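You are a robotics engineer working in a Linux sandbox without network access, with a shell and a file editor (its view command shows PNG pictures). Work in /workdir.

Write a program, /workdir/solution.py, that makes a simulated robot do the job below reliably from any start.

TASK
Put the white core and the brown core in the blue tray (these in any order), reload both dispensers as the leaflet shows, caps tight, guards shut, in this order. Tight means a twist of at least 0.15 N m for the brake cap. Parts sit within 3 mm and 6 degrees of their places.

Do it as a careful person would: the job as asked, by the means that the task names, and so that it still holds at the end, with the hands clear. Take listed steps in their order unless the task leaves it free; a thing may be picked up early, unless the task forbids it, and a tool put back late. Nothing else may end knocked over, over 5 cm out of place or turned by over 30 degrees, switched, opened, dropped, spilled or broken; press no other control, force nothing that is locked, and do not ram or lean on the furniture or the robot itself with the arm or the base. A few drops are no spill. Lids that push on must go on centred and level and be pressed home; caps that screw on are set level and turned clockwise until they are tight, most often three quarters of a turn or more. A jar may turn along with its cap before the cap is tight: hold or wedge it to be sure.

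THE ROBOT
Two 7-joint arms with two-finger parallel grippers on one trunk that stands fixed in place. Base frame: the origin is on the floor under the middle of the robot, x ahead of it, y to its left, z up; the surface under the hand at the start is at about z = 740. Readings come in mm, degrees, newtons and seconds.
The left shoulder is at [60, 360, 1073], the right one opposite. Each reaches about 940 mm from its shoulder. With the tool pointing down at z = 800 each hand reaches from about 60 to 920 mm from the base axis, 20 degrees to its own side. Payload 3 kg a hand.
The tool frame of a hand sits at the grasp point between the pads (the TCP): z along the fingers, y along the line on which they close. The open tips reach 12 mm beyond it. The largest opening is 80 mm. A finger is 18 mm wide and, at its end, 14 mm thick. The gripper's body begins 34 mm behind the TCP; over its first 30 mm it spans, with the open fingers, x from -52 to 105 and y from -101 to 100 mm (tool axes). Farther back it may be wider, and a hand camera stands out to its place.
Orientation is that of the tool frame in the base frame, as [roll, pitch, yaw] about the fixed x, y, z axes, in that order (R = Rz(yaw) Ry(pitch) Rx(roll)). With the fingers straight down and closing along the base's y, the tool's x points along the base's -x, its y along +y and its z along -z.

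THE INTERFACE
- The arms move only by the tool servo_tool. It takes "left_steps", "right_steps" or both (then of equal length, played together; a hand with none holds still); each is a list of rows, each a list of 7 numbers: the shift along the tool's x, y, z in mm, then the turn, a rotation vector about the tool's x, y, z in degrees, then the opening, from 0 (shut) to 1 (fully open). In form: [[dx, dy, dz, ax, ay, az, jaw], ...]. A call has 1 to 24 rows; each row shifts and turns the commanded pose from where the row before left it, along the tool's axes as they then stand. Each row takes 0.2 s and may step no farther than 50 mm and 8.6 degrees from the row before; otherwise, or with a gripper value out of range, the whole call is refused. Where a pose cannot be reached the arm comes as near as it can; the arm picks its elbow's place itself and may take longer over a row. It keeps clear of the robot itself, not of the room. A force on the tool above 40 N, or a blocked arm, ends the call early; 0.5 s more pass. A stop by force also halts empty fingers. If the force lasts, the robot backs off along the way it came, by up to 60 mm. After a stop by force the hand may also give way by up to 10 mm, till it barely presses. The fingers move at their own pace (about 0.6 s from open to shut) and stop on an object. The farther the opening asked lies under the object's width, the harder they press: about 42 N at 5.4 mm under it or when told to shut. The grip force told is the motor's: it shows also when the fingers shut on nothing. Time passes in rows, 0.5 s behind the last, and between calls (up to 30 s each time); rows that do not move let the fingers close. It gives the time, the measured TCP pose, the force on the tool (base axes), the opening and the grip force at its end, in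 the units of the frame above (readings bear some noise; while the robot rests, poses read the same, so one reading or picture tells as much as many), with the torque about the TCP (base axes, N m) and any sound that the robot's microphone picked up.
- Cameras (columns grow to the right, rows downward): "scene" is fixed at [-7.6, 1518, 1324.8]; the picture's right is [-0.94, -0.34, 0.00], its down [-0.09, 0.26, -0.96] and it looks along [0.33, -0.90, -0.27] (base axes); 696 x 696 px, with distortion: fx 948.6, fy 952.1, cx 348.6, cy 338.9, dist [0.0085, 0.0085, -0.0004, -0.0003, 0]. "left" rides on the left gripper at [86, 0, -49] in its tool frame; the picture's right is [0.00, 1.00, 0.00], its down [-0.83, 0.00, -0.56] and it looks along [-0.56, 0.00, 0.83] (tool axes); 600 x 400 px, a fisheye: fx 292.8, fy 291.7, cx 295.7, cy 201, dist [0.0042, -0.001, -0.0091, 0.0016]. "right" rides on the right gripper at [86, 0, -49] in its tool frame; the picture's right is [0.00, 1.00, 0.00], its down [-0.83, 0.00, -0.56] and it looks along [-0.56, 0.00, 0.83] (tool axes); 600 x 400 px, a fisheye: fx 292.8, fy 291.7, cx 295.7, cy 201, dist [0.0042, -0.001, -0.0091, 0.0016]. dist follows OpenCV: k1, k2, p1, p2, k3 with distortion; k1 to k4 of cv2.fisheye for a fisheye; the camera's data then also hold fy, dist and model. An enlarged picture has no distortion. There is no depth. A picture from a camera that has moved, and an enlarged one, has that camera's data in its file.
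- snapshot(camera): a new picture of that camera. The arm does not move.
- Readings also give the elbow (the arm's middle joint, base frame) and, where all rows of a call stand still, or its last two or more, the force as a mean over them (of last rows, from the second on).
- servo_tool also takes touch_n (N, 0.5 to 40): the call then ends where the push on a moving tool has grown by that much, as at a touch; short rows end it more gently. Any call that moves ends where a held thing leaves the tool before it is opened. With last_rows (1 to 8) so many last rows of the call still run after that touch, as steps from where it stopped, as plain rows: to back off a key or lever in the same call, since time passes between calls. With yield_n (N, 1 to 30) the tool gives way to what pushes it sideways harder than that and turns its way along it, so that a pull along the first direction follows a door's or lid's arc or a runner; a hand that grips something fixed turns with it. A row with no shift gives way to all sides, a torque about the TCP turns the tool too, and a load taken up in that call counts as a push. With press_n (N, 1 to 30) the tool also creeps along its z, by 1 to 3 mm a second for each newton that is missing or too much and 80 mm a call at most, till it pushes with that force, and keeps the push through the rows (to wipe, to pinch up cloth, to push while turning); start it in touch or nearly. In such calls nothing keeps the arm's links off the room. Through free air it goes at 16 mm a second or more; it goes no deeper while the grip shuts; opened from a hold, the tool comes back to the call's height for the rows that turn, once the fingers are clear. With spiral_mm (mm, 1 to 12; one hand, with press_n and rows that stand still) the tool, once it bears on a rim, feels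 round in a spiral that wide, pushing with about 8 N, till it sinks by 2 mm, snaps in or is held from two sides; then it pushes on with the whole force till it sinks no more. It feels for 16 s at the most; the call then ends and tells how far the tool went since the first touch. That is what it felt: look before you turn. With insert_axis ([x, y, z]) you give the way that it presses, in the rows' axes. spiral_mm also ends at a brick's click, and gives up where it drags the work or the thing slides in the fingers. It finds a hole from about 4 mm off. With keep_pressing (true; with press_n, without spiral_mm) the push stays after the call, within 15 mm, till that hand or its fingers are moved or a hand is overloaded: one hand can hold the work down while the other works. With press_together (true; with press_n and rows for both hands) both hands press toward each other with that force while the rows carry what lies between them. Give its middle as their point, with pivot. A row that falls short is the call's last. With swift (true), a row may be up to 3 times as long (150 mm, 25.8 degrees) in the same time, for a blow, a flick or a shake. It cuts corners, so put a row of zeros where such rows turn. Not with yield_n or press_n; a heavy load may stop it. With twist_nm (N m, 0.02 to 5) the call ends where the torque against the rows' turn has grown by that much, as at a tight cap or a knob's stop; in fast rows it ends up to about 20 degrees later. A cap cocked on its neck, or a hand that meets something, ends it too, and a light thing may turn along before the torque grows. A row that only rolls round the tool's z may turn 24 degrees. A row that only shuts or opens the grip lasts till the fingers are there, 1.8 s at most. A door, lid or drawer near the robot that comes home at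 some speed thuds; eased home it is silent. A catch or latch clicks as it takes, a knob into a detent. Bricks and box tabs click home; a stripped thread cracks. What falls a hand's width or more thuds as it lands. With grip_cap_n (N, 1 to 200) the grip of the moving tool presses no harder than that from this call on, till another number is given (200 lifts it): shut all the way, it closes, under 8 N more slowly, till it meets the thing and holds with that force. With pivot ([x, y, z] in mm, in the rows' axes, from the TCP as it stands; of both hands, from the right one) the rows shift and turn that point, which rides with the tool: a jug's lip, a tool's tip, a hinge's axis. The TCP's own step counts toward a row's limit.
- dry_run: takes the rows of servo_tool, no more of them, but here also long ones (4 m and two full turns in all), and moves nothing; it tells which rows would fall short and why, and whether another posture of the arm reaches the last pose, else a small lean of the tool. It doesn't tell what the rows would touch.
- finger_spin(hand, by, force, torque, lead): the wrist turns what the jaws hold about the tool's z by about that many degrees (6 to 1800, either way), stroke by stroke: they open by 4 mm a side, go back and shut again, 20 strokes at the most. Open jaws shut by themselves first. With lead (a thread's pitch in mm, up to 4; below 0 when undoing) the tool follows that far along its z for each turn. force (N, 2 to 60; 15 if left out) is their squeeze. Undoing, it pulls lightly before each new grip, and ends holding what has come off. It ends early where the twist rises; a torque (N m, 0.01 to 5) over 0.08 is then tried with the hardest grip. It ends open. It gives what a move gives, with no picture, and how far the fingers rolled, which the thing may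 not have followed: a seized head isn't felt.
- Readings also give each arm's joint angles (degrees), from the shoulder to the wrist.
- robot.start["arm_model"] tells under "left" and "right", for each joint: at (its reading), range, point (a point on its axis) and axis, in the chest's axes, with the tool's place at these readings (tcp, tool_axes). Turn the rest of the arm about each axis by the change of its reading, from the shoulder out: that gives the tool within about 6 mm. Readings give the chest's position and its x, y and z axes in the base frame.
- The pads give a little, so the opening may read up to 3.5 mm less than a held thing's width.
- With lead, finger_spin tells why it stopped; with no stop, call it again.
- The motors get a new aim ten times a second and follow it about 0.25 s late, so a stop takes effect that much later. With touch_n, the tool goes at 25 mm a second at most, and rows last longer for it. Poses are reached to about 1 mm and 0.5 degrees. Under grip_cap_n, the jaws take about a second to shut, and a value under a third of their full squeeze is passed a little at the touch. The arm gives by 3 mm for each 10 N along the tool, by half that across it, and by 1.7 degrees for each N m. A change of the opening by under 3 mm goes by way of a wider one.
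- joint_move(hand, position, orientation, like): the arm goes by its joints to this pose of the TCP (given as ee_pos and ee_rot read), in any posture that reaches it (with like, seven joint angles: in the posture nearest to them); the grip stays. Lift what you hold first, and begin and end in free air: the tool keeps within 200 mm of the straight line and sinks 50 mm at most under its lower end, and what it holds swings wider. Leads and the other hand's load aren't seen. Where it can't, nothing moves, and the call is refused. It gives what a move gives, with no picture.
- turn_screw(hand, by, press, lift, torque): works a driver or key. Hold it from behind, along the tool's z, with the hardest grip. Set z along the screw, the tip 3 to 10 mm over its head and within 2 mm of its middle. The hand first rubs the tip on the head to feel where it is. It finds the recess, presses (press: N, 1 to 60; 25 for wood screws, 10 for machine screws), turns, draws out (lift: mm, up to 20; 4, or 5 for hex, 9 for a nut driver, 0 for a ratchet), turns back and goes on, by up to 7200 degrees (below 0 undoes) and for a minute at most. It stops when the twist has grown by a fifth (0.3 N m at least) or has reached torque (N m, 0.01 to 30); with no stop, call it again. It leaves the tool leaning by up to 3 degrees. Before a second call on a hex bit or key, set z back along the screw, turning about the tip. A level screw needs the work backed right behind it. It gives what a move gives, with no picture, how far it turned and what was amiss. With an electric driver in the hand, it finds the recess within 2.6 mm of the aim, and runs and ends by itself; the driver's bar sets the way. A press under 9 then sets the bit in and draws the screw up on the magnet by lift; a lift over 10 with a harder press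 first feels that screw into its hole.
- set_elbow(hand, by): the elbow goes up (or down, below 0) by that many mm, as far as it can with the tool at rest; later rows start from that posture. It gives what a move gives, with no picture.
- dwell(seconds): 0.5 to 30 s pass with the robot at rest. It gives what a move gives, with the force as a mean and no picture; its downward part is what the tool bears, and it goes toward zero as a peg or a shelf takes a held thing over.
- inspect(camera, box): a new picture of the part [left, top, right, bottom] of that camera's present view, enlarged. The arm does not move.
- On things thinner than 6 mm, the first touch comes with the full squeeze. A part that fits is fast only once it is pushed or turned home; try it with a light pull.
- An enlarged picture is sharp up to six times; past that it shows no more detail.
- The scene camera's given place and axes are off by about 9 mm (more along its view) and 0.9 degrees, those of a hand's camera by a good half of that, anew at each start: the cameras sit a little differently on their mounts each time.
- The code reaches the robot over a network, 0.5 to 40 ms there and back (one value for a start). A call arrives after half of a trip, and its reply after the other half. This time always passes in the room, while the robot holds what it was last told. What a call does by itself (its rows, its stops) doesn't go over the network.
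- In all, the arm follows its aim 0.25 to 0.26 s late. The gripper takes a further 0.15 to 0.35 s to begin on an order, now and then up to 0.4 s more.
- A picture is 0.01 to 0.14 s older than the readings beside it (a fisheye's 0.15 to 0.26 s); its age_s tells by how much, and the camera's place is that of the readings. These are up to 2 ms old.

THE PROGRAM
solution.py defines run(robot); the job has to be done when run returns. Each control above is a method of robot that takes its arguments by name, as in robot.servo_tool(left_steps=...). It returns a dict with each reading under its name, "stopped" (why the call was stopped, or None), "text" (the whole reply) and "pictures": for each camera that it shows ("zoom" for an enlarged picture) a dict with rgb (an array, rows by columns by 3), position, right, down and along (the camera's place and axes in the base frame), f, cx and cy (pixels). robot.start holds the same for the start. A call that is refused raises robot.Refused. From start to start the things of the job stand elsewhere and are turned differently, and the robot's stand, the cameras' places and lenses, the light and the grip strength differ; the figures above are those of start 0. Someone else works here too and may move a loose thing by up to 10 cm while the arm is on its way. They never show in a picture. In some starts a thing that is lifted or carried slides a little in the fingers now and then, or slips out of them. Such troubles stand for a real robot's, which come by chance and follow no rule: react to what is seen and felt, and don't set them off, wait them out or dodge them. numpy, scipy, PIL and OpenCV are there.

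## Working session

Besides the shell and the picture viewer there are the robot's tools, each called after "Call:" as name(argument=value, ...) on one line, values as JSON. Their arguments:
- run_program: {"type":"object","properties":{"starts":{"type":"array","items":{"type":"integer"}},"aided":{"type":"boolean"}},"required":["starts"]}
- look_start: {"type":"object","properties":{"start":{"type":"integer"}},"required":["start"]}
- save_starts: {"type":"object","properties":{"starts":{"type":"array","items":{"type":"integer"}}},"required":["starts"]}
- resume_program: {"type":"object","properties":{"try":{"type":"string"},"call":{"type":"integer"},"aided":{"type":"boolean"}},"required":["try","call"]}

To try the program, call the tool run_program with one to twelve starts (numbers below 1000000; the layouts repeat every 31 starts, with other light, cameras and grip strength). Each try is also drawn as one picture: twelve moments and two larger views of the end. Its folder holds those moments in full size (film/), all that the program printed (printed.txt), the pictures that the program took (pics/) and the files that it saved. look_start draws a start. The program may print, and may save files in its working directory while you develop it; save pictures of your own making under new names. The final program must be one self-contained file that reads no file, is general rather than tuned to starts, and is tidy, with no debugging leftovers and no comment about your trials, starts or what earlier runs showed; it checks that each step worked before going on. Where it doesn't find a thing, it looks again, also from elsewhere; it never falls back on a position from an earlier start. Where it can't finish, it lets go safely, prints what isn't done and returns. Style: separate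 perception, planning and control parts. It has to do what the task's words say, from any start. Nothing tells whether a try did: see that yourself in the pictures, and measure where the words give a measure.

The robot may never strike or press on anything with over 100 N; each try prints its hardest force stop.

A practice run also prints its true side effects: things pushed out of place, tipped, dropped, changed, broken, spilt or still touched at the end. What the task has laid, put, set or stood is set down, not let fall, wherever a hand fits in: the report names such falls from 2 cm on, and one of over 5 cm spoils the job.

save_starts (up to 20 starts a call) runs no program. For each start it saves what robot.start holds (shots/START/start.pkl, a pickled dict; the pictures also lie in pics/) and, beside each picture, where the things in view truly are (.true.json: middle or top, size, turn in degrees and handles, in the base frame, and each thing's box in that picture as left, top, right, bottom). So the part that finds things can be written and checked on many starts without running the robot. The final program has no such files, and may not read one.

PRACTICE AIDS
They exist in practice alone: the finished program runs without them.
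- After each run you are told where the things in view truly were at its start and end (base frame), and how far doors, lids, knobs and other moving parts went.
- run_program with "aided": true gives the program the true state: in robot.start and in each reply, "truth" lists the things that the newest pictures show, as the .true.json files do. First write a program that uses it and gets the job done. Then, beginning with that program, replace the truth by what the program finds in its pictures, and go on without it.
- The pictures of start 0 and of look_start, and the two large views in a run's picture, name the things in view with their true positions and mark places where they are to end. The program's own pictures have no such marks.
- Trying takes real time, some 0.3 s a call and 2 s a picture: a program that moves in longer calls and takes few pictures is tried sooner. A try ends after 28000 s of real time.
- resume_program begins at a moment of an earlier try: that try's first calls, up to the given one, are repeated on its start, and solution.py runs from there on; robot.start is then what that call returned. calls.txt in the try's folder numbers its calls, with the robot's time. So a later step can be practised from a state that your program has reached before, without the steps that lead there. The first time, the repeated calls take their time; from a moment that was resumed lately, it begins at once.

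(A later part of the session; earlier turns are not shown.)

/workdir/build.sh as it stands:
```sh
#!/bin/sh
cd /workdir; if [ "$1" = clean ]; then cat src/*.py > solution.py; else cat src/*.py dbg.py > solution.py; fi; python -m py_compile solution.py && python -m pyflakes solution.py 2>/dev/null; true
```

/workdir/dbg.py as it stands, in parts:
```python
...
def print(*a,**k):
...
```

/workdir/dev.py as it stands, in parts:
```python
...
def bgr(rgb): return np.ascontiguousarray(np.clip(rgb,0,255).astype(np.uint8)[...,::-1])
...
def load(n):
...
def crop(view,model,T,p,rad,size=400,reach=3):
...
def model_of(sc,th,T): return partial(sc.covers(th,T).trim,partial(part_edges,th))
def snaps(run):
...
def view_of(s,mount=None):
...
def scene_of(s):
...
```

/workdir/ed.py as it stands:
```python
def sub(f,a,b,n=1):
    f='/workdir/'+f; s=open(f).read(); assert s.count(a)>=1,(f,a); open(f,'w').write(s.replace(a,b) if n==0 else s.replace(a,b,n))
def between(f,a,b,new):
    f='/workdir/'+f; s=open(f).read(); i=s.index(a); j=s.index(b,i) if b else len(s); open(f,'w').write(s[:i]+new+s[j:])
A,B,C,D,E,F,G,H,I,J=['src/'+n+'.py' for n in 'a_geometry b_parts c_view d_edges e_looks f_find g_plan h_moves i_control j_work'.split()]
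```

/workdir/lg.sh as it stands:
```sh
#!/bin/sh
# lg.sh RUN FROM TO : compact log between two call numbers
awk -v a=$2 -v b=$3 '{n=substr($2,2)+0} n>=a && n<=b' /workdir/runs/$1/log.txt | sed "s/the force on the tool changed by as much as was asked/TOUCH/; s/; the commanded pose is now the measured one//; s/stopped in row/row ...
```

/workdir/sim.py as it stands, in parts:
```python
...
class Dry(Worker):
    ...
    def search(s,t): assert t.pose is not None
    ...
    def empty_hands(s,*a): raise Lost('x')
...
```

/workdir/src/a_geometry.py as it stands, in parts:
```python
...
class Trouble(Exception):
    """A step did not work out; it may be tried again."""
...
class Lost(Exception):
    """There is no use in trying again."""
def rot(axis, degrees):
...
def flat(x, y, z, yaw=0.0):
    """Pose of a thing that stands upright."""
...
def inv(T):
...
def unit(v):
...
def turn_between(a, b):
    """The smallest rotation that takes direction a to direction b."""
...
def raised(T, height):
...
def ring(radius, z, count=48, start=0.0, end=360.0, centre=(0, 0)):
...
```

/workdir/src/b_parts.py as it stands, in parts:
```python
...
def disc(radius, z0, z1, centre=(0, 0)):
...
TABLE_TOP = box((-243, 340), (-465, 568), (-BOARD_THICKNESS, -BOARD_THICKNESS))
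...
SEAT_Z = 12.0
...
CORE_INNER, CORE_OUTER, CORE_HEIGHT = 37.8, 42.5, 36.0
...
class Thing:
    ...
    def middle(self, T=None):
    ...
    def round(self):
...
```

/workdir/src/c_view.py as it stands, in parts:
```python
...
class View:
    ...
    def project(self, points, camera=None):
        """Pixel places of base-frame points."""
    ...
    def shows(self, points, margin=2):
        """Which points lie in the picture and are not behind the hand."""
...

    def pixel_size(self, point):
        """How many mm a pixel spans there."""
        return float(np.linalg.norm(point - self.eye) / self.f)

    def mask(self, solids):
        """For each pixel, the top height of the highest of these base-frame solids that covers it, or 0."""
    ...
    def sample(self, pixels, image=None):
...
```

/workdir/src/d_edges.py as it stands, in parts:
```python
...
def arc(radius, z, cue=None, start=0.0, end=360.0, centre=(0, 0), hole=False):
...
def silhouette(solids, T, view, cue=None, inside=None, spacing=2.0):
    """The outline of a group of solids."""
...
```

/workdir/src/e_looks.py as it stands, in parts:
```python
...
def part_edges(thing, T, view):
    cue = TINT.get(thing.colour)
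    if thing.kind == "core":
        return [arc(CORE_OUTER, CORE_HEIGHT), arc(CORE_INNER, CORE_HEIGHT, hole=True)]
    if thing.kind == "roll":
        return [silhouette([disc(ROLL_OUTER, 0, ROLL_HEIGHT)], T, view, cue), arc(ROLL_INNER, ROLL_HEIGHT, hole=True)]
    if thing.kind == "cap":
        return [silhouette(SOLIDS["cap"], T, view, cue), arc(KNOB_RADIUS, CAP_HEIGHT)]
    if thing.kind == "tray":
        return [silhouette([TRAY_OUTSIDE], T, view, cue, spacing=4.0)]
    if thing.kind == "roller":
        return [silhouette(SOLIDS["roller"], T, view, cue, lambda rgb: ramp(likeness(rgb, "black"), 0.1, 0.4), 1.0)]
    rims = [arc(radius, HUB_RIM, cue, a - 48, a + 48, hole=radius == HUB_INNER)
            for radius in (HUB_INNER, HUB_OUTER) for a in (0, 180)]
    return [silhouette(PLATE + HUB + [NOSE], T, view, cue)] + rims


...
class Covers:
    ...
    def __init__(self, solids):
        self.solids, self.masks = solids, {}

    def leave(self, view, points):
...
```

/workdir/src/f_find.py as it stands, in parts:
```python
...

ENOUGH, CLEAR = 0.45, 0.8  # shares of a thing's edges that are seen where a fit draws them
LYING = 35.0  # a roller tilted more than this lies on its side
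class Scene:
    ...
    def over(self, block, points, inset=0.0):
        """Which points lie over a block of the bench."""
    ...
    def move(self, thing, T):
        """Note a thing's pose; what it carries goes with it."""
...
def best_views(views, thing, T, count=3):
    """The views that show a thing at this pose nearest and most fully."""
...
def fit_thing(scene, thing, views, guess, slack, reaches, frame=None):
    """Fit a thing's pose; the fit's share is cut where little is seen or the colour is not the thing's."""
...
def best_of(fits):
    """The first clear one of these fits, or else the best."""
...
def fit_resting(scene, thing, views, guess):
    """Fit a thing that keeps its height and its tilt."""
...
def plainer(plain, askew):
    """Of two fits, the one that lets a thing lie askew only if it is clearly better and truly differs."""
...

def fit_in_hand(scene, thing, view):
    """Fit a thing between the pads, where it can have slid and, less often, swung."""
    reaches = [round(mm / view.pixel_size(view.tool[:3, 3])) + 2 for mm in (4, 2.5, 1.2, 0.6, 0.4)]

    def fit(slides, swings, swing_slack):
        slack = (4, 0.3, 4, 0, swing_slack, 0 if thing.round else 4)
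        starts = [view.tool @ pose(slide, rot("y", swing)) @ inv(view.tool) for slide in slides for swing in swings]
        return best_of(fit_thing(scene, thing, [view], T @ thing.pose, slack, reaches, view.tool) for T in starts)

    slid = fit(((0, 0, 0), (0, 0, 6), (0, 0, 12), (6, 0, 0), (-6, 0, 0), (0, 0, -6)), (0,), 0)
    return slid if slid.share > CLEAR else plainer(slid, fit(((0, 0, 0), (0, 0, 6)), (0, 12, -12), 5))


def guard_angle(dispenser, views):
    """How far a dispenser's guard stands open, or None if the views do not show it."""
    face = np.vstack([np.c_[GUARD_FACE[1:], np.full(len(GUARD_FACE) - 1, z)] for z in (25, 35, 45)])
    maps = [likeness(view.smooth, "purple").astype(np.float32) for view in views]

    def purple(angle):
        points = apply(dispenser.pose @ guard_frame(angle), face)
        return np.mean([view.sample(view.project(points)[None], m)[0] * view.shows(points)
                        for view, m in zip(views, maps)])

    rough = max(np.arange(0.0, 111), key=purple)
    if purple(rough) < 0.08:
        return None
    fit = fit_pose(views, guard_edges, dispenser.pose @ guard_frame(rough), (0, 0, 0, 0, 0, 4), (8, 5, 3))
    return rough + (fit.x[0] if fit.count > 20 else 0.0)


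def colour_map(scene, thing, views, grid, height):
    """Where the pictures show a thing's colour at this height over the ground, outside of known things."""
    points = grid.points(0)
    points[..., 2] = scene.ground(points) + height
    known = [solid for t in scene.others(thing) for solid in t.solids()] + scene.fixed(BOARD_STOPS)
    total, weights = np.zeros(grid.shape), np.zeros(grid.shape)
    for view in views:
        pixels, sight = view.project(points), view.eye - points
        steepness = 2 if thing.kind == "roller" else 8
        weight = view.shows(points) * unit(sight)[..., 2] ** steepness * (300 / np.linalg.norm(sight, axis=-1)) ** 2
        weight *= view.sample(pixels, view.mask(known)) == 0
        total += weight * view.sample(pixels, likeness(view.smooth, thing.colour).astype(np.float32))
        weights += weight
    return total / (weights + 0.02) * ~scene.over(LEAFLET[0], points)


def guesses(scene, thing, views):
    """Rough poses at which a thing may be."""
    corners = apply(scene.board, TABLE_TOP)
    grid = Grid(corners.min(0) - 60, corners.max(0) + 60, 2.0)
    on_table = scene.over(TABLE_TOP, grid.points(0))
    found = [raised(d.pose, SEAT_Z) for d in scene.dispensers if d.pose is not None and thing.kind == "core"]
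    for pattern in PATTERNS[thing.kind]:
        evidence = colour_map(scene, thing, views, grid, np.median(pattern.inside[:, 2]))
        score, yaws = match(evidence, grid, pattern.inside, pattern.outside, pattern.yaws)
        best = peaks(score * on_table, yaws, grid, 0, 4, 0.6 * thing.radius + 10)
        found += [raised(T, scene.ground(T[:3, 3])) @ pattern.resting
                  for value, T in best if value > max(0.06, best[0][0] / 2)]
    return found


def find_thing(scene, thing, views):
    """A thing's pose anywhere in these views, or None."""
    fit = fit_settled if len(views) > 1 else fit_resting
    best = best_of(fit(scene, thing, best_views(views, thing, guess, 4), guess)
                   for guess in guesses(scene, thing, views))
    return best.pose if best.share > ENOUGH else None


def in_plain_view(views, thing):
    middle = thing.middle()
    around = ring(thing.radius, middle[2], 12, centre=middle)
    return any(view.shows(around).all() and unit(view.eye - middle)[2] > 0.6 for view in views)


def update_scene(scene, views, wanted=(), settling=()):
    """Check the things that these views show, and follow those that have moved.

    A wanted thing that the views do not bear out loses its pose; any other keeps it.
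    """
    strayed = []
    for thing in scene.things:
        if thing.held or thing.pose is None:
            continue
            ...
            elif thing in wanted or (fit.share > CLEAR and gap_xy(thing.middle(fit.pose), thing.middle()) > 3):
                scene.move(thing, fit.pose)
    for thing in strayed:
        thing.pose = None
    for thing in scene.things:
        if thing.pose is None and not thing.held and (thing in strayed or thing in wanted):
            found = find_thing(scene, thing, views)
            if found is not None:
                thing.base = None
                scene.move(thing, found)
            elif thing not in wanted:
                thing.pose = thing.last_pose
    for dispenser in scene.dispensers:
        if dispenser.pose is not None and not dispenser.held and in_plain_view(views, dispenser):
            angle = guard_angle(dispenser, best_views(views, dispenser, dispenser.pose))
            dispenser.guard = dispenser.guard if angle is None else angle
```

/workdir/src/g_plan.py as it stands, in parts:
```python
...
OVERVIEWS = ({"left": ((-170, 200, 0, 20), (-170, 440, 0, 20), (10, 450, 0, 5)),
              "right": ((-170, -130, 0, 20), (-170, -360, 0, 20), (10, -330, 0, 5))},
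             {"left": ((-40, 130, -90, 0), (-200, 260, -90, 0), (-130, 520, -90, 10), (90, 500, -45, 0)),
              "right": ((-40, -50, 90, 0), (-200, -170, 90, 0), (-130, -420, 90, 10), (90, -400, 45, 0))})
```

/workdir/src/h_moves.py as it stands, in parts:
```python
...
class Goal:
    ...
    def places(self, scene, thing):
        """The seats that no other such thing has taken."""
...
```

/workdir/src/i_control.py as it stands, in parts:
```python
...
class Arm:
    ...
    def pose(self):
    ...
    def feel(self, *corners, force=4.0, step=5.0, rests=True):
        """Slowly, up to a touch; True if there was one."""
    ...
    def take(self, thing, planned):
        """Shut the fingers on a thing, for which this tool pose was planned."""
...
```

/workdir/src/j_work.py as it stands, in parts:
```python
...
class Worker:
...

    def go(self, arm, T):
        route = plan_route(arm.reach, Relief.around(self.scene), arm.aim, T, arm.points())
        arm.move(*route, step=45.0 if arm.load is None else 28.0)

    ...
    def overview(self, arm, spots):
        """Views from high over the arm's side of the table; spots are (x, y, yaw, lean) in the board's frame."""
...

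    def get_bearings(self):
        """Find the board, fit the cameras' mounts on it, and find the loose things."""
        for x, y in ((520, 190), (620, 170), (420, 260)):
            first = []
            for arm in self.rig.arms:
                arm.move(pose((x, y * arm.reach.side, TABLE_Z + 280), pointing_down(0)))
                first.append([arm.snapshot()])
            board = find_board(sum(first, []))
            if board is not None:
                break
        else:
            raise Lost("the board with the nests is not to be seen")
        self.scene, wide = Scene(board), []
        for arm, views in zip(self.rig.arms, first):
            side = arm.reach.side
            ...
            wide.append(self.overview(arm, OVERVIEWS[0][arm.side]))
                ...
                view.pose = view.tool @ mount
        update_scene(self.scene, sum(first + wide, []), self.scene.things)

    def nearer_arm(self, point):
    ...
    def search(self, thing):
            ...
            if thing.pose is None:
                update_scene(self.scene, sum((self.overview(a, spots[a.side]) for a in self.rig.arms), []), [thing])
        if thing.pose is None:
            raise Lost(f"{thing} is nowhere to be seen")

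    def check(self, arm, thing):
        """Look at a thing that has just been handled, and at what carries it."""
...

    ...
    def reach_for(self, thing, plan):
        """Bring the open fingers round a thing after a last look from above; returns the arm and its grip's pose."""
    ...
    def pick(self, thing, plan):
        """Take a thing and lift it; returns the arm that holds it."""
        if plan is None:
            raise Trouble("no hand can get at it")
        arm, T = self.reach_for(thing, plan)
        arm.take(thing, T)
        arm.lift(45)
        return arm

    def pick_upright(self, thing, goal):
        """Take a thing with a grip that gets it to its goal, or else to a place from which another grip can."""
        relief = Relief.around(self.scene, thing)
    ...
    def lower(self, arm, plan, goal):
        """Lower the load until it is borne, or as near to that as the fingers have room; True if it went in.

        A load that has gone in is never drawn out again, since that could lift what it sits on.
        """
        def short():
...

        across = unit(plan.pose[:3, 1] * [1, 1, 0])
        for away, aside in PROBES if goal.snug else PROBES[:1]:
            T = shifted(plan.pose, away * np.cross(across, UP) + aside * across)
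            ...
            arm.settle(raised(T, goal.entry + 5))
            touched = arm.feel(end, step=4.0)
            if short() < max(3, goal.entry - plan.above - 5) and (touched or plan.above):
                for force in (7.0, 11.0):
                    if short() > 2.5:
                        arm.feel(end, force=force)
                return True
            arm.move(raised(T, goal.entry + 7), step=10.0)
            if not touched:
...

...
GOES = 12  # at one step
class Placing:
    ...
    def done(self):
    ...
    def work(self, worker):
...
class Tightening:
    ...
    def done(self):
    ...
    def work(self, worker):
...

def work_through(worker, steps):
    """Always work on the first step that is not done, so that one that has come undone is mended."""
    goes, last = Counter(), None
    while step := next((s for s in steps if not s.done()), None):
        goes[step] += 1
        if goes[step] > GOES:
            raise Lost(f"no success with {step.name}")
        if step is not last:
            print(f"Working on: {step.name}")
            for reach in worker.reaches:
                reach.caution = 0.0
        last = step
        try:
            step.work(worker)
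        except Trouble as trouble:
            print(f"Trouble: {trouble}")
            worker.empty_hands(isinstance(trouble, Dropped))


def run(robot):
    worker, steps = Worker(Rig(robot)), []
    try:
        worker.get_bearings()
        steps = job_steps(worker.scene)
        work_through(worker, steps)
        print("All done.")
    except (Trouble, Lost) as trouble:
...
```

View /workdir/v/a.png

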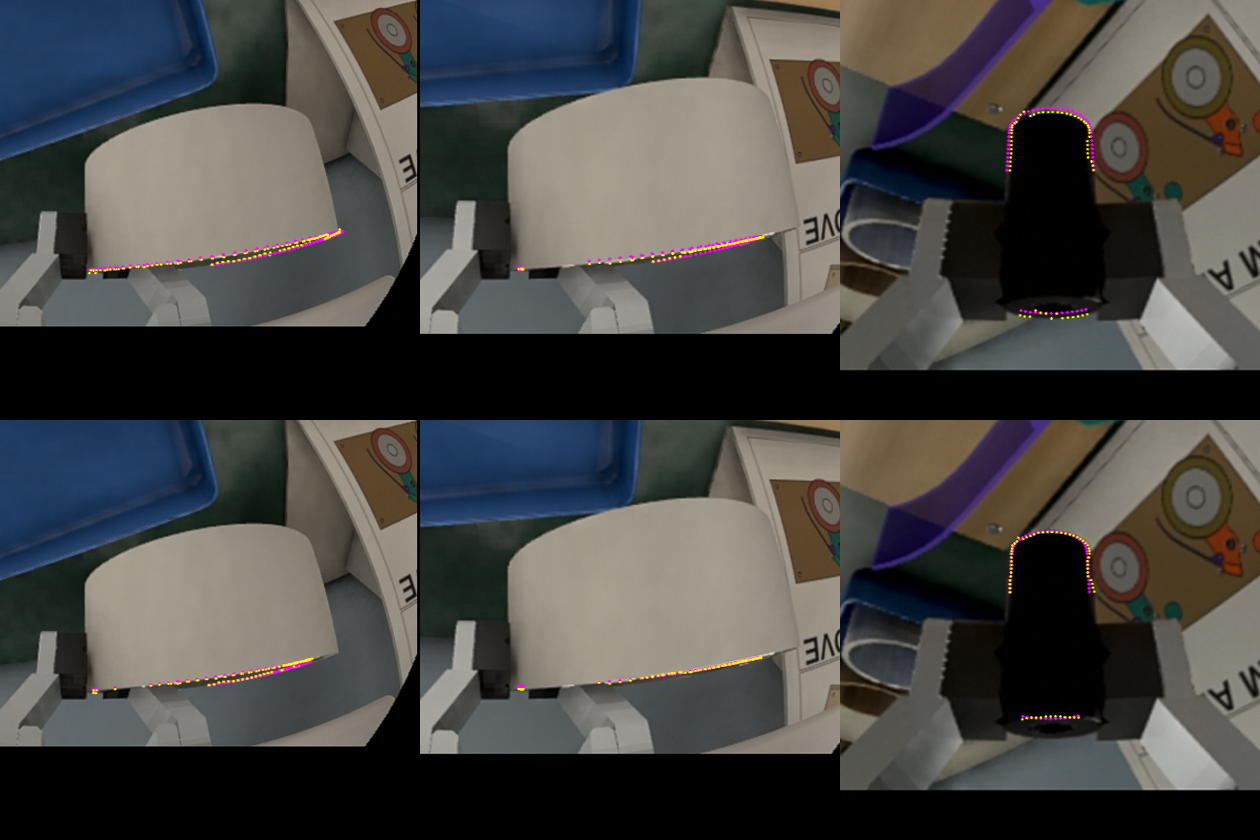

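```bash
cd /workdir; export OMP_NUM_THREADS=1 OPENBLAS_NUM_THREADS=1; python - <<'EOF'
import json,glob
t=json.load(open(glob.glob('shots/0/pics/*left*.true.json')[0]))
for x in (t if isinstance(t,list) else t.get('things',t)): print(x)
EOF
./lg.sh 030_start15 229 296 190 | grep -v "^ *[0-9.]* #[0-9]* *\. [LR] [0-9]* \[" | grep -v "guard\|empty\| ! " | cut -c1-200 | head -50
```

```text
{'name': 'white core', 'centre': [520.0, 263.0, 770.0], 'size': [85.0, 85.0, 36.0], 'yaw': -128.0, 'tilt': 0, 'foot_top_z': [752.0, 788.0], 'box': [321, 72, 399, 149]}
{'name': 'scrap tray', 'top': [644.0, -443.0, 744.0], 'size': [209.0, 109.0], 'yaw': -86.0}
{'name': 'brown core', 'centre': [441.0, -454.0, 770.0], 'size': [85.0, 85.0, 36.0], 'yaw': -81.0, 'tilt': 0, 'foot_top_z': [752.0, 788.0], 'box': [-28, 84, -5, 136]}
{'name': 'orange hand dispenser', 'centre': [496.0, 302.0, 770.0], 'size': [88.0, 178.0, 61.0], 'yaw': 32.0, 'tilt': 0, 'foot_top_z': [740.0, 801.0], 'box': [320, 55, 468, 149]}
{'name': 'pressure roller', 'centre': [562.0, 32.0, 748.0], 'size': [17.0, 17.0, 36.0], 'yaw': 88.0, 'tilt': 90, 'foot_top_z': [737.0, 759.0], 'box': [175, 124, 192, 152]}
{'name': 'yellow refill roll', 'centre': [504.0, -150.0, 757.0], 'size': [120.0, 120.0, 35.0], 'yaw': 90.0, 'tilt': 0, 'foot_top_z': [740.0, 775.0], 'box': [33, 64, 116, 161]}
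{'name': 'teal hand dispenser', 'centre': [434.0, -409.0, 770.0], 'size': [88.0, 178.0, 61.0], 'yaw': 9.0, 'tilt': 0, 'foot_top_z': [740.0, 801.0], 'box': [-28, 69, 15, 133]}
{'name': 'pressure roller', 'centre': [459.0, -239.0, 772.0], 'size': [17.0, 17.0, 36.0], 'yaw': -68.0, 'tilt': 0, 'foot_top_z': [754.0, 790.0], 'box': [14, 91, 37, 111]}
{'name': 'red refill roll', 'centre': [485.0, 11.0, 757.0], 'size': [120.0, 120.0, 35.0], 'yaw': -81.0, 'tilt': 0, 'foot_top_z': [740.0, 775.0], 'box': [105, 33, 210, 140]}
{'name': 'brake cap', 'centre': [823.0, 240.0, 751.0], 'size': [86.0, 86.0, 23.0], 'yaw': 174.0, 'tilt': 0, 'foot_top_z': [740.0, 763.0], 'box': [301, 251, 347, 283]}
{'name': 'brake cap', 'centre': [684.0, 218.0, 751.0], 'size': [86.0, 86.0, 23.0], 'yaw': 122.0, 'tilt': 0, 'foot_top_z': [740.0, 763.0], 'box': [288, 183, 342, 228]}
{'name': 'teal hand dispenser guard', 'centre': [506.0, -345.0, 770.0], 'handles': [[566.0, -352.0, 772.0]], 'moves': 'turns', 'axis': [0.0, 0.0, 1.0], 'pivot': [446.0, -360.0, 765.0], 'now': 70.0, 'shut_open': [14.0, 70.0], 'box': [-25, 87, 28, 175]}
{'name': 'blue tray', 'centre': [644.0, -443.0, 755.0], 'size': [215.0, 115.0, 30.0], 'yaw': -86.0, 'tilt': 0, 'foot_top_z': [740.0, 770.0], 'box': [-22, 160, 46, 223]}
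{'name': 'orange hand dispenser guard', 'centre': [539.0, 389.0, 770.0], 'handles': [[596.0, 405.0, 772.0]], 'moves': 'turns', 'axis': [0.0, 0.0, 1.0], 'pivot': [489.0, 352.0, 765.0], 'now': 70.0, 'shut_open': [14.0, 70.0], 'box': [419, 80, 459, 179]}
{'name': 'leaflet', 'centre': [890.0, -83.0, 873.0], 'size': [420.0, 193.0, 265.0], 'yaw': -90.0, 'tilt': 0, 'foot_top_z': [740.0, 1005.0], 'box': [35, 243, 273, 423]}
 403.5 #229 snap 41 left
 403.5 #229 = set_down True
 403.5 #229 PRINT Working on: a roller onto the teal dispenser
 403.5 #229 > carry the black roller its place on the pin
 403.5 #229 > pick the black roller [cost 1.7 spare 61 aside 0]
 416.6 #234 snap 42 right
 416.6 #234 see the black roller: [678. 19.2 752.4] yaw -150.0 tilt 0.0 | err [-0. 0.2 0.4] true tilt 0 moved [-0.2 0.4 0. ]
 421.9 #238 . R 9 t4 [678.5 20.1 781.9] [ 179.7 0.3 -150.2] F [0.4 0.3 0.4] w 27.6 
 424.9 #240 > set_down right its place on the pin
 429.7 #243 snap 43 right
 429.7 #243 in hand share 1.00 n 52 moved [-0.9 0.8 -0.1] the black roller: [764.5 -53.8 869.5] yaw -60.1 tilt 0.1 | err [-0.5 0.2 -0.5] true tilt 0
 433.6 #245 . R 5 t4 [780.1 -79.2 835.7] [-180. 0.1 -59.7] F [-0.2 -0.1 -0.3] w 15.3 
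 433.6 #245 > lower right [cost 1.7 [780.6 -80.6 794.1] above 0] its place on the pin
 437.5 #247 . R 13 t4 [780.4 -80.8 793.2] [-180. 0.1 -59.7] F [-0.7 0.1 -0.5] w 15.3 row 12 TOUCH; the commanded pose now lies on the row's line, as far along as the tool got 
 437.5 #247 = lower True
 443.4 #252 snap 44 right
 443.4 #252 see the black roller: NONE 
 443.4 #252 = set_down True
 452.4 #255 snap 45 right
 457.5 #258 snap 46 right
 462.6 #261 snap 47 right
 462.6 #261 see the black roller: [ 442.1 -439.5 740.2] yaw 0.0 tilt 0.0 | err [-146.9 -442.5 0.2] true tilt 0 
 462.6 #261 cpu 3.1
 462.6 #261 > carry the black roller its place on the pin
 462.6 #261 > pick the black roller [cost 1.7 spare 48 aside 0]
 474.6 #265 snap 48 right
 474.6 #265 see the black roller: NONE 
 474.6 #265 PRINT Trouble: things are not where they were
 480.4 #268 snap 49 right
 485.5 #271 snap 50 right
 490.6 #274 snap 51 right
 490.6 #274 see the black roller: [538.8 240. 748.7] yaw -0.7 tilt 90.0 | err [-32.2 236.8 -9.3] true tilt 0 
 490.6 #274 > carry the black roller its place on the pin
 490.6 #274 > pick_lying the black roller
 490.6 #274 > pick the black roller [cost 1.7 spare 84 aside 0]
 501.3 #278 snap 52 left
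 501.3 #278 see the black roller: [546.4 497.2 740.2] yaw 0.0 tilt 0.0 | err [-42.6 494.2 0.2] true tilt 0 moved [ 7.6 257.1 -8.5]
 501.3 #278 PRINT Trouble: things are not where they were
 501.3 #278 > carry the black roller its place on the pin
 501.3 #278 > pick the black roller [cost 7.2 spare 110 aside 0]
 506.4 #281 snap 53 left
 506.4 #281 see the black roller: [544.1 501.8 740.2] yaw 0.0 tilt 0.0 | err [-44.9 498.8 0.2] true tilt 0 moved [-2.3 4.6 0. ]
 511.4 #284 . L 12 t4 [545.6 502.8 773.3] [179.9 20.1 179.8] F [-0.9 -0.1 0.3] w 27.6 
 514.1 #286 PRINT Trouble: the fingers did not shut on it
 514.1 #286 > carry the black roller its place on the pin
 514.1 #286 > pick the black roller [cost 7.2 spare 109 aside 0]
 517.1 #289 snap 54 left
 517.1 #289 see the black roller: [543. 506.7 740.2] yaw 0.0 tilt 0.0 | err [-46. 503.7 0.2] true tilt 0 moved [-1.1 4.9 0. ]
 523.0 #293 . L 12 t4 [543.7 507.6 771.4] [179.9 20.1 179.8] F [-0.5 0.6 0.6] w 26.8 
 525.7 #295 PRINT Trouble: the fingers did not shut on it
```

```bash
cd /workdir; export OMP_NUM_THREADS=1 OPENBLAS_NUM_THREADS=1; cat > t30.py <<'EOF'
from t28 import *
S=snaps('030_start15'); ims=[]
for n,T in ((47,flat(442.1,-439.5,740.2)),(51,flat(538.8,240,740.2,-0.7)@pose((0,0,8.5),rot('y',90))),(52,flat(546.4,497.2,740.2)),(53,flat(544.1,501.8,740.2))):
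    s=S[n]; v=view_of(s); sc=scene_of(s); th=sc.rollers[0]; th.pose=T
    im=bgr(v.rgb); u=v.project(th.middle()).astype(int); cv2.circle(im,tuple(int(a) for a in u),14,(0,0,255),1)
    f=fit_resting(sc,th,[v],T); print(n,f.share,f.count,unit(v.eye-th.middle())[2],np.linalg.norm(v.eye-th.middle()))
    ims.append(np.hstack([im,crop(v,model_of(sc,th,T),T,th.middle(),60,400)]))
cv2.imwrite('v/a.png',cv2.resize(np.vstack([np.hstack(ims[:2]),np.hstack(ims[2:])]),None,fx=.75,fy=.75,interpolation=cv2.INTER_AREA))
EOF
python t30.py
```

```text
47 0.536 67 0.4823629771871329 585.8197382721963
51 0.0 40 0.37244013245057533 778.333457737819
52 0.7142857142857143 35 0.3959072930297071 286.9773021677701
53 0.528 66 0.6641077443548487 127.200392954768
```

View /workdir/v/a.png

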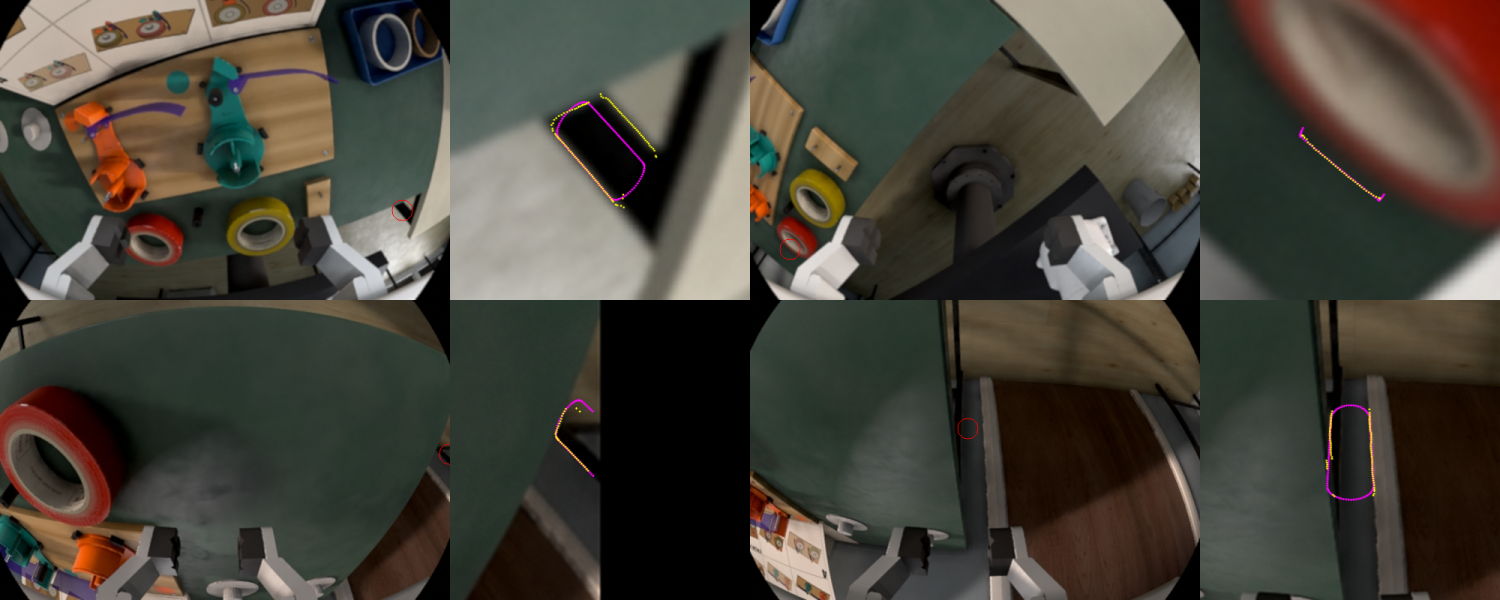

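```bash
cd /workdir; export OMP_NUM_THREADS=1 OPENBLAS_NUM_THREADS=1; python - <<'EOF'
from ed import *
sub(E,'''        self.solids, self.masks = solids, {}
''','''        self.solids = [solid for solid in solids if np.ptp(solid[:, :2], axis=0).max() > 7]  # pins hide next to nothing
        self.masks = {}
''')
sub(E,'''        return [arc(CORE_OUTER, CORE_HEIGHT), arc(CORE_INNER, CORE_HEIGHT, hole=True)]
''','''        rims = [arc(CORE_OUTER, CORE_HEIGHT), arc(CORE_INNER, CORE_HEIGHT, hole=True)]
        return rims + [silhouette([disc(CORE_OUTER, 0, CORE_HEIGHT)], T, view)] if thing.held else rims
''')
between(F,'def fit_in_hand','def guard_angle','''def fit_in_hand(scene, thing, view):
    """Fit a thing between the pads, where it can have slid down and, less often, aside or round."""
    reaches = [round(mm / view.pixel_size(view.tool[:3, 3])) + 2 for mm in (4, 2.5, 1.2, 0.6, 0.4)]
    tool, axis = view.tool, thing.pose[:3, 2]
    pads = pose(tool[:3, 3], turn_between(tool[:3, 2], axis * np.sign(axis @ tool[:3, 2])) @ tool[:3, :3])

    def fit(slides, swings, swing_slack):
        slack = (1 + swing_slack / 2, 0.3, 4, 0, swing_slack, 0 if thing.round else 4)
        starts = [pads @ pose(slide, rot("y", swing)) @ inv(pads) for slide in slides for swing in swings]
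        return best_of(fit_thing(scene, thing, [view], T @ thing.pose, slack, reaches, pads) for T in starts)

    best = fit([(0, 0, 0)], (0,), 0)
    if best.share < CLEAR:
        slid = fit(((0, 0, 6), (0, 0, 12), (6, 0, 0), (-6, 0, 0), (0, 0, -6)), (0,), 0)
        best = slid if slid.share > best.share + 0.15 else best
    return best if best.share > CLEAR else plainer(best, fit(((0, 0, 0), (0, 0, 6)), (0, 12, -12), 5))


''')
sub(F,'''        steepness = 2 if thing.kind == "roller" else 8
        weight = view.shows(points) * unit(sight)[..., 2] ** steepness * (300 / np.linalg.norm(sight, axis=-1)) ** 2
        weight *= view.sample(pixels, view.mask(known)) == 0
''','''        steepness = 2 if thing.kind == "roller" else 8
        weight = unit(sight)[..., 2] ** steepness * (300 / np.linalg.norm(sight, axis=-1)) ** 2
        weight *= view.overlooks(points) & (view.sample(pixels, view.mask(known)) == 0)
''')
sub(C,'''    def pixel_size(self''','''    def overlooks(self, points):
        """Which points the picture shows from near enough and steeply enough to tell what stands there."""
        sight = self.eye - points
        return self.shows(points) & (unit(sight)[..., 2] > 0.55) & (np.linalg.norm(sight, axis=-1) < 560)

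    def pixel_size(self''')
sub(F,'''    found = [raised(d.pose, SEAT_Z) for d in scene.dispensers if d.pose is not None and thing.kind == "core"]
''','''    found = [raised(d.pose, SEAT_Z) for d in scene.dispensers if d.pose is not None and thing.kind == "core"]
    found += thing.goal.places(scene, thing) if thing.goal else []
''')
between(F,'def find_thing','def update_scene','''def find_thing(scene, thing, views):
    """A thing's pose anywhere on the table in these views, or None."""
    def credible(fit):
        middle = thing.middle(fit.pose)
        return scene.over(TABLE_TOP, middle) and any(view.overlooks(middle) for view in views)

    fitter = fit_settled if len(views) > 1 else fit_resting
    best = best_of(filter(credible, (fitter(scene, thing, best_views(views, thing, guess, 4), guess)
                                     for guess in guesses(scene, thing, views))))
    return best.pose if best.share > SURE else None


def in_plain_view(views, thing):
    middle = thing.middle()
    around = ring(thing.radius, middle[2], 12, centre=middle)
    return any(view.shows(around).all() and view.overlooks(middle) for view in views)


''')
sub(F,'ENOUGH, CLEAR = 0.45, 0.8','ENOUGH, SURE, CLEAR = 0.45, 0.55, 0.8')
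sub(F,'''                thing.base = None
                scene.move(thing, found)
''','''                scene.move(thing, found)
                thing.base = thing.goal.base if thing.done else None
''')
sub(J,'''            touched = arm.feel(end, step=4.0)
            if short() < max(3, goal.entry - plan.above - 5) and (touched or plan.above):
                for force in (7.0, 11.0):
                    if short() > 2.5:
                        arm.feel(end, force=force)
                return True
''','''            touched = arm.feel(end, step=4.0)
            for force in (7.0, 11.0):
                if 2.5 < short() < depth - 5:
                    arm.feel(end, force=force)
            if short() < max(3, min(depth / 2, depth - 5)) and (touched or plan.above):
                return True
''')
sub(J,'''        """Lower the load until it is borne, or as near to that as the fingers have room; True if it went in.

        A load that has gone in is never drawn out again, since that could lift what it sits on.
        """''','''        """Lower the load until it is borne, or as near to that as the fingers have room; True if it went in.

        A load that is more than half way in is not drawn out again, since that could lift what it sits on.
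        """''')
sub(J,'''        across = unit(plan.pose[:3, 1] * [1, 1, 0])
''','''        across, depth = unit(plan.pose[:3, 1] * [1, 1, 0]), goal.entry - plan.above
''')
sub(J,'''        if plan is None:
            raise Trouble("no hand can get at it")
        arm, T = self.reach_for(thing, plan)
        arm.take(thing, T)
''','''        try:
            if plan is None:
                raise Trouble("no hand can get at it")
            arm, T = self.reach_for(thing, plan)
            arm.take(thing, T)
        except Trouble:
            thing.pose = None  # calls for a new look
            raise
''')
EOF
python t29.py | grep -v "^   "; python t6.py 0 1 2 3 4 5 6 7 > o1.txt & python t6.py 8 9 10 11 12 13 21 30 > o2.txt; wait; cat o1.txt o2.txt
```

```text
0.74609375 191 [-1.54 -0.3   0.6 ]
0.9023508137432188 499 [16.97  0.63 -7.72]
0.7758620689655172 45 [-0.24  0.1  -0.97]
0 tdi 0.78 0.6 g70|odi 0.85 0.5 g70|btr 0.93 0.5|rro 0.85 0.9|yro 0.92 0.4|wco 0.99 0.6|bco 0.95 0.6|gca 0.93 0.6|gca 0.90 0.8|bro 0.91 1.4|bro 0.93 0.8 t90 39 3
1 tdi 0.79 1.3 g70|odi 0.87 0.9 g70|btr 0.76 1.5|rro 0.94 1.1|yro 0.84 0.7|wco 0.91 0.6|bco 0.83 0.8|gca 0.91 0.4|gca 0.90 0.6|bro 0.97 0.7|bro 0.97 0.4 36 3
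2 tdi 0.75 0.4 g70|odi 0.82 1.4 g69|btr 0.71 0.6|rro 0.93 1.2|yro 0.85 1.2|wco 0.89 1.4|bco 0.86 1.0 t2|gca 0.96 0.6|gca 0.97 0.3|bro 0.93 0.5|bro 0.84 0.5 37 3
3 tdi 0.81 0.3 g70|odi 0.83 1.1 g69|btr 0.68 0.7|rro 0.84 0.5|yro 0.82 0.6|wco 0.99 0.6|bco 0.94 0.2|gca 0.80 0.8|gca 0.98 1.0|bro 1.00 0.2|bro 0.83 0.0 36 2
4 tdi 0.72 1.2 g70|odi 0.79 1.3 g69|btr 0.83 0.8|rro 0.73 0.5|yro 0.87 0.5|wco 0.77 0.4 t0|bco 0.98 0.6|gca 0.84 0.6|gca 0.85 1.6|bro 0.81 0.6|bro 0.77 0.9 37 3
5 tdi 0.81 0.3 g69|odi 0.75 0.2 g69|btr 0.82 1.9|rro 0.95 0.1|yro 0.88 0.7|wco 0.89 0.4|bco 0.88 0.3|gca 0.90 0.6|gca 0.94 0.5|bro 0.95 1.2|bro 0.74 1.0 34 3
6 tdi 0.82 0.7 g70|odi 0.86 0.5 g70|btr 0.91 1.5|rro 0.75 0.9|yro 0.88 0.2|wco 0.82 0.3 t0|bco 0.98 0.3|gca 0.96 0.6|gca 0.99 0.7|bro 0.92 0.5|bro 0.98 0.7 34 2
7 tdi 0.78 1.2 g70|odi 0.83 0.7 g70|btr 0.92 1.3|rro 0.86 0.7|yro 0.90 1.1|wco 0.84 0.8|bco 0.89 0.6|gca 0.95 0.7|gca 0.91 1.1|bro 1.00 0.6|bro 0.93 0.2 30 2
8 tdi 0.87 0.7 g69|odi 0.81 0.8 g69|btr 0.81 0.5|rro 0.76 0.5|yro 0.84 0.5|wco 0.98 0.8|bco 1.00 0.2|gca 0.75 1.7|gca 0.85 2.0|bro 1.00 0.7|bro 0.98 0.5 39 3
9 tdi 0.76 0.6 g70|odi 0.83 0.4 g69|btr 0.81 1.0|rro 0.82 0.2|yro 0.88 0.4|wco 0.97 1.0|bco 0.87 0.3|gca 0.92 1.7|gca 0.84 0.4|bro 0.92 0.5|bro 0.84 0.5 32 3
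10 tdi 0.75 0.5 g70|odi 0.98 1.1 g69|btr 0.79 1.7|rro 0.92 0.5|yro 0.78 0.4|wco 0.80 0.7 t0|bco 0.87 0.2|gca 0.98 0.4|gca 0.96 0.7|bro 0.95 1.0|bro 0.70 1.0 t90 37 5
11 tdi 0.81 1.0 g68|odi 0.80 0.2 g69|btr 0.78 1.1|rro 0.95 0.4|yro 0.87 0.8|wco 0.96 0.5|bco 0.97 0.2|gca 0.95 0.3|gca 0.99 0.9|bro 0.89 1.0|bro 0.97 1.1 37 3
12 tdi 0.77 0.8 g69|odi 0.82 0.5 g70|btr 0.80 1.0|rro 0.92 0.6|yro 0.90 0.3|wco 0.93 0.2|bco 0.97 0.5|gca 0.94 0.4|gca 0.92 0.4|bro 0.86 0.5|bro 1.00 0.6 32 2
13 tdi 0.82 0.5 g70|odi 0.85 1.2 g69|btr 0.97 0.7|rro 0.92 0.6|yro 0.90 0.3|wco 0.99 0.9|bco 0.87 0.3|gca 0.95 0.6|gca 0.92 1.1|bro 0.88 0.6|bro 0.80 1.4 32 2
21 tdi 0.75 1.3 g70|odi 0.83 1.1 g69|btr 0.82 0.8|rro 0.88 0.9|yro 0.91 0.1|wco 1.00 1.0|bco 0.89 0.4|gca 0.82 1.4|gca 0.91 0.5|bro 0.96 0.2|bro 0.93 0.7 33 2
30 tdi 0.65 1.0 g69|odi 0.85 1.1 g70|btr 0.90 0.4|rro 0.95 0.7|yro 0.92 0.9|wco 0.84 1.0|bco 0.80 0.4|gca 0.85 0.6|gca 0.83 1.5|bro 0.64 0.5 t70|bro 0.65 1.4 43 3
```

```bash
cd /workdir; python - <<'EOF'
from ed import *
sub(J,'''        update_scene(self.scene, sum(first + wide, []), self.scene.things)
''','''        views = sum(first + wide, [])
        update_scene(self.scene, views, self.scene.things)
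        if missing := [thing for thing in self.scene.things if thing.pose is None]:
            update_scene(self.scene, views + self.survey(OVERVIEWS[1]), missing)
''')
sub(J,'''    def get_bearings(self):''','''    def survey(self, spots):
        return [view for arm in self.rig.arms for view in self.overview(arm, spots[arm.side])]

    def get_bearings(self):''')
sub(J,'''                update_scene(self.scene, sum((self.overview(a, spots[a.side]) for a in self.rig.arms), []), [thing])
''','''                update_scene(self.scene, self.survey(spots), [thing])
''')
sub(J,'''    def check(self, arm, thing):''','''    def find_strays(self):
        """Find what has been lost from sight, so that nothing is moved or set down blindly."""
        for thing in self.scene.things:
            if thing.last_pose is not None:
                self.search(thing)

    def check(self, arm, thing):''')
sub(J,'''        try:
            step.work(worker)
''','''        try:
            step.work(worker)
            worker.find_strays()
''')
sub(J,'''            worker.empty_hands(isinstance(trouble, Dropped))
''','''            worker.empty_hands(isinstance(trouble, Dropped))
''')
between(J,'def work_through','def run','''def work_through(worker, steps):
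    """Always work on the first step that is not done, so that one that has come undone is mended."""
    goes, last, trouble = Counter(), None, None
    while True:
        try:
            worker.empty_hands(isinstance(trouble, Dropped))
            trouble = None
            worker.find_strays()
            step = next((s for s in steps if not s.done()), None)
            if step is None:
                return
            if step is not last:
                print(f"Working on: {step.name}")
                worker.trust_reach()
            last = step
            goes[step] += 1
            step.work(worker)
        except Trouble as met:
            print(f"Trouble: {met}")
            trouble = met
            goes[Trouble] += 1
        if goes[last] > GOES or goes[Trouble] > 4 * GOES:
            raise Lost("too many tries came to nothing")


''')
sub(J,'''    def go(self, arm, T):''','''    def trust_reach(self):
        for reach in self.reaches:
            reach.caution = 0.0

    def go(self, arm, T):''')
EOF
sed -i 's/def empty_hands(s,\*a): raise Lost(.x.)/def empty_hands(s,*a): pass/' sim.py; ./build.sh
```

```text
(no output)
```

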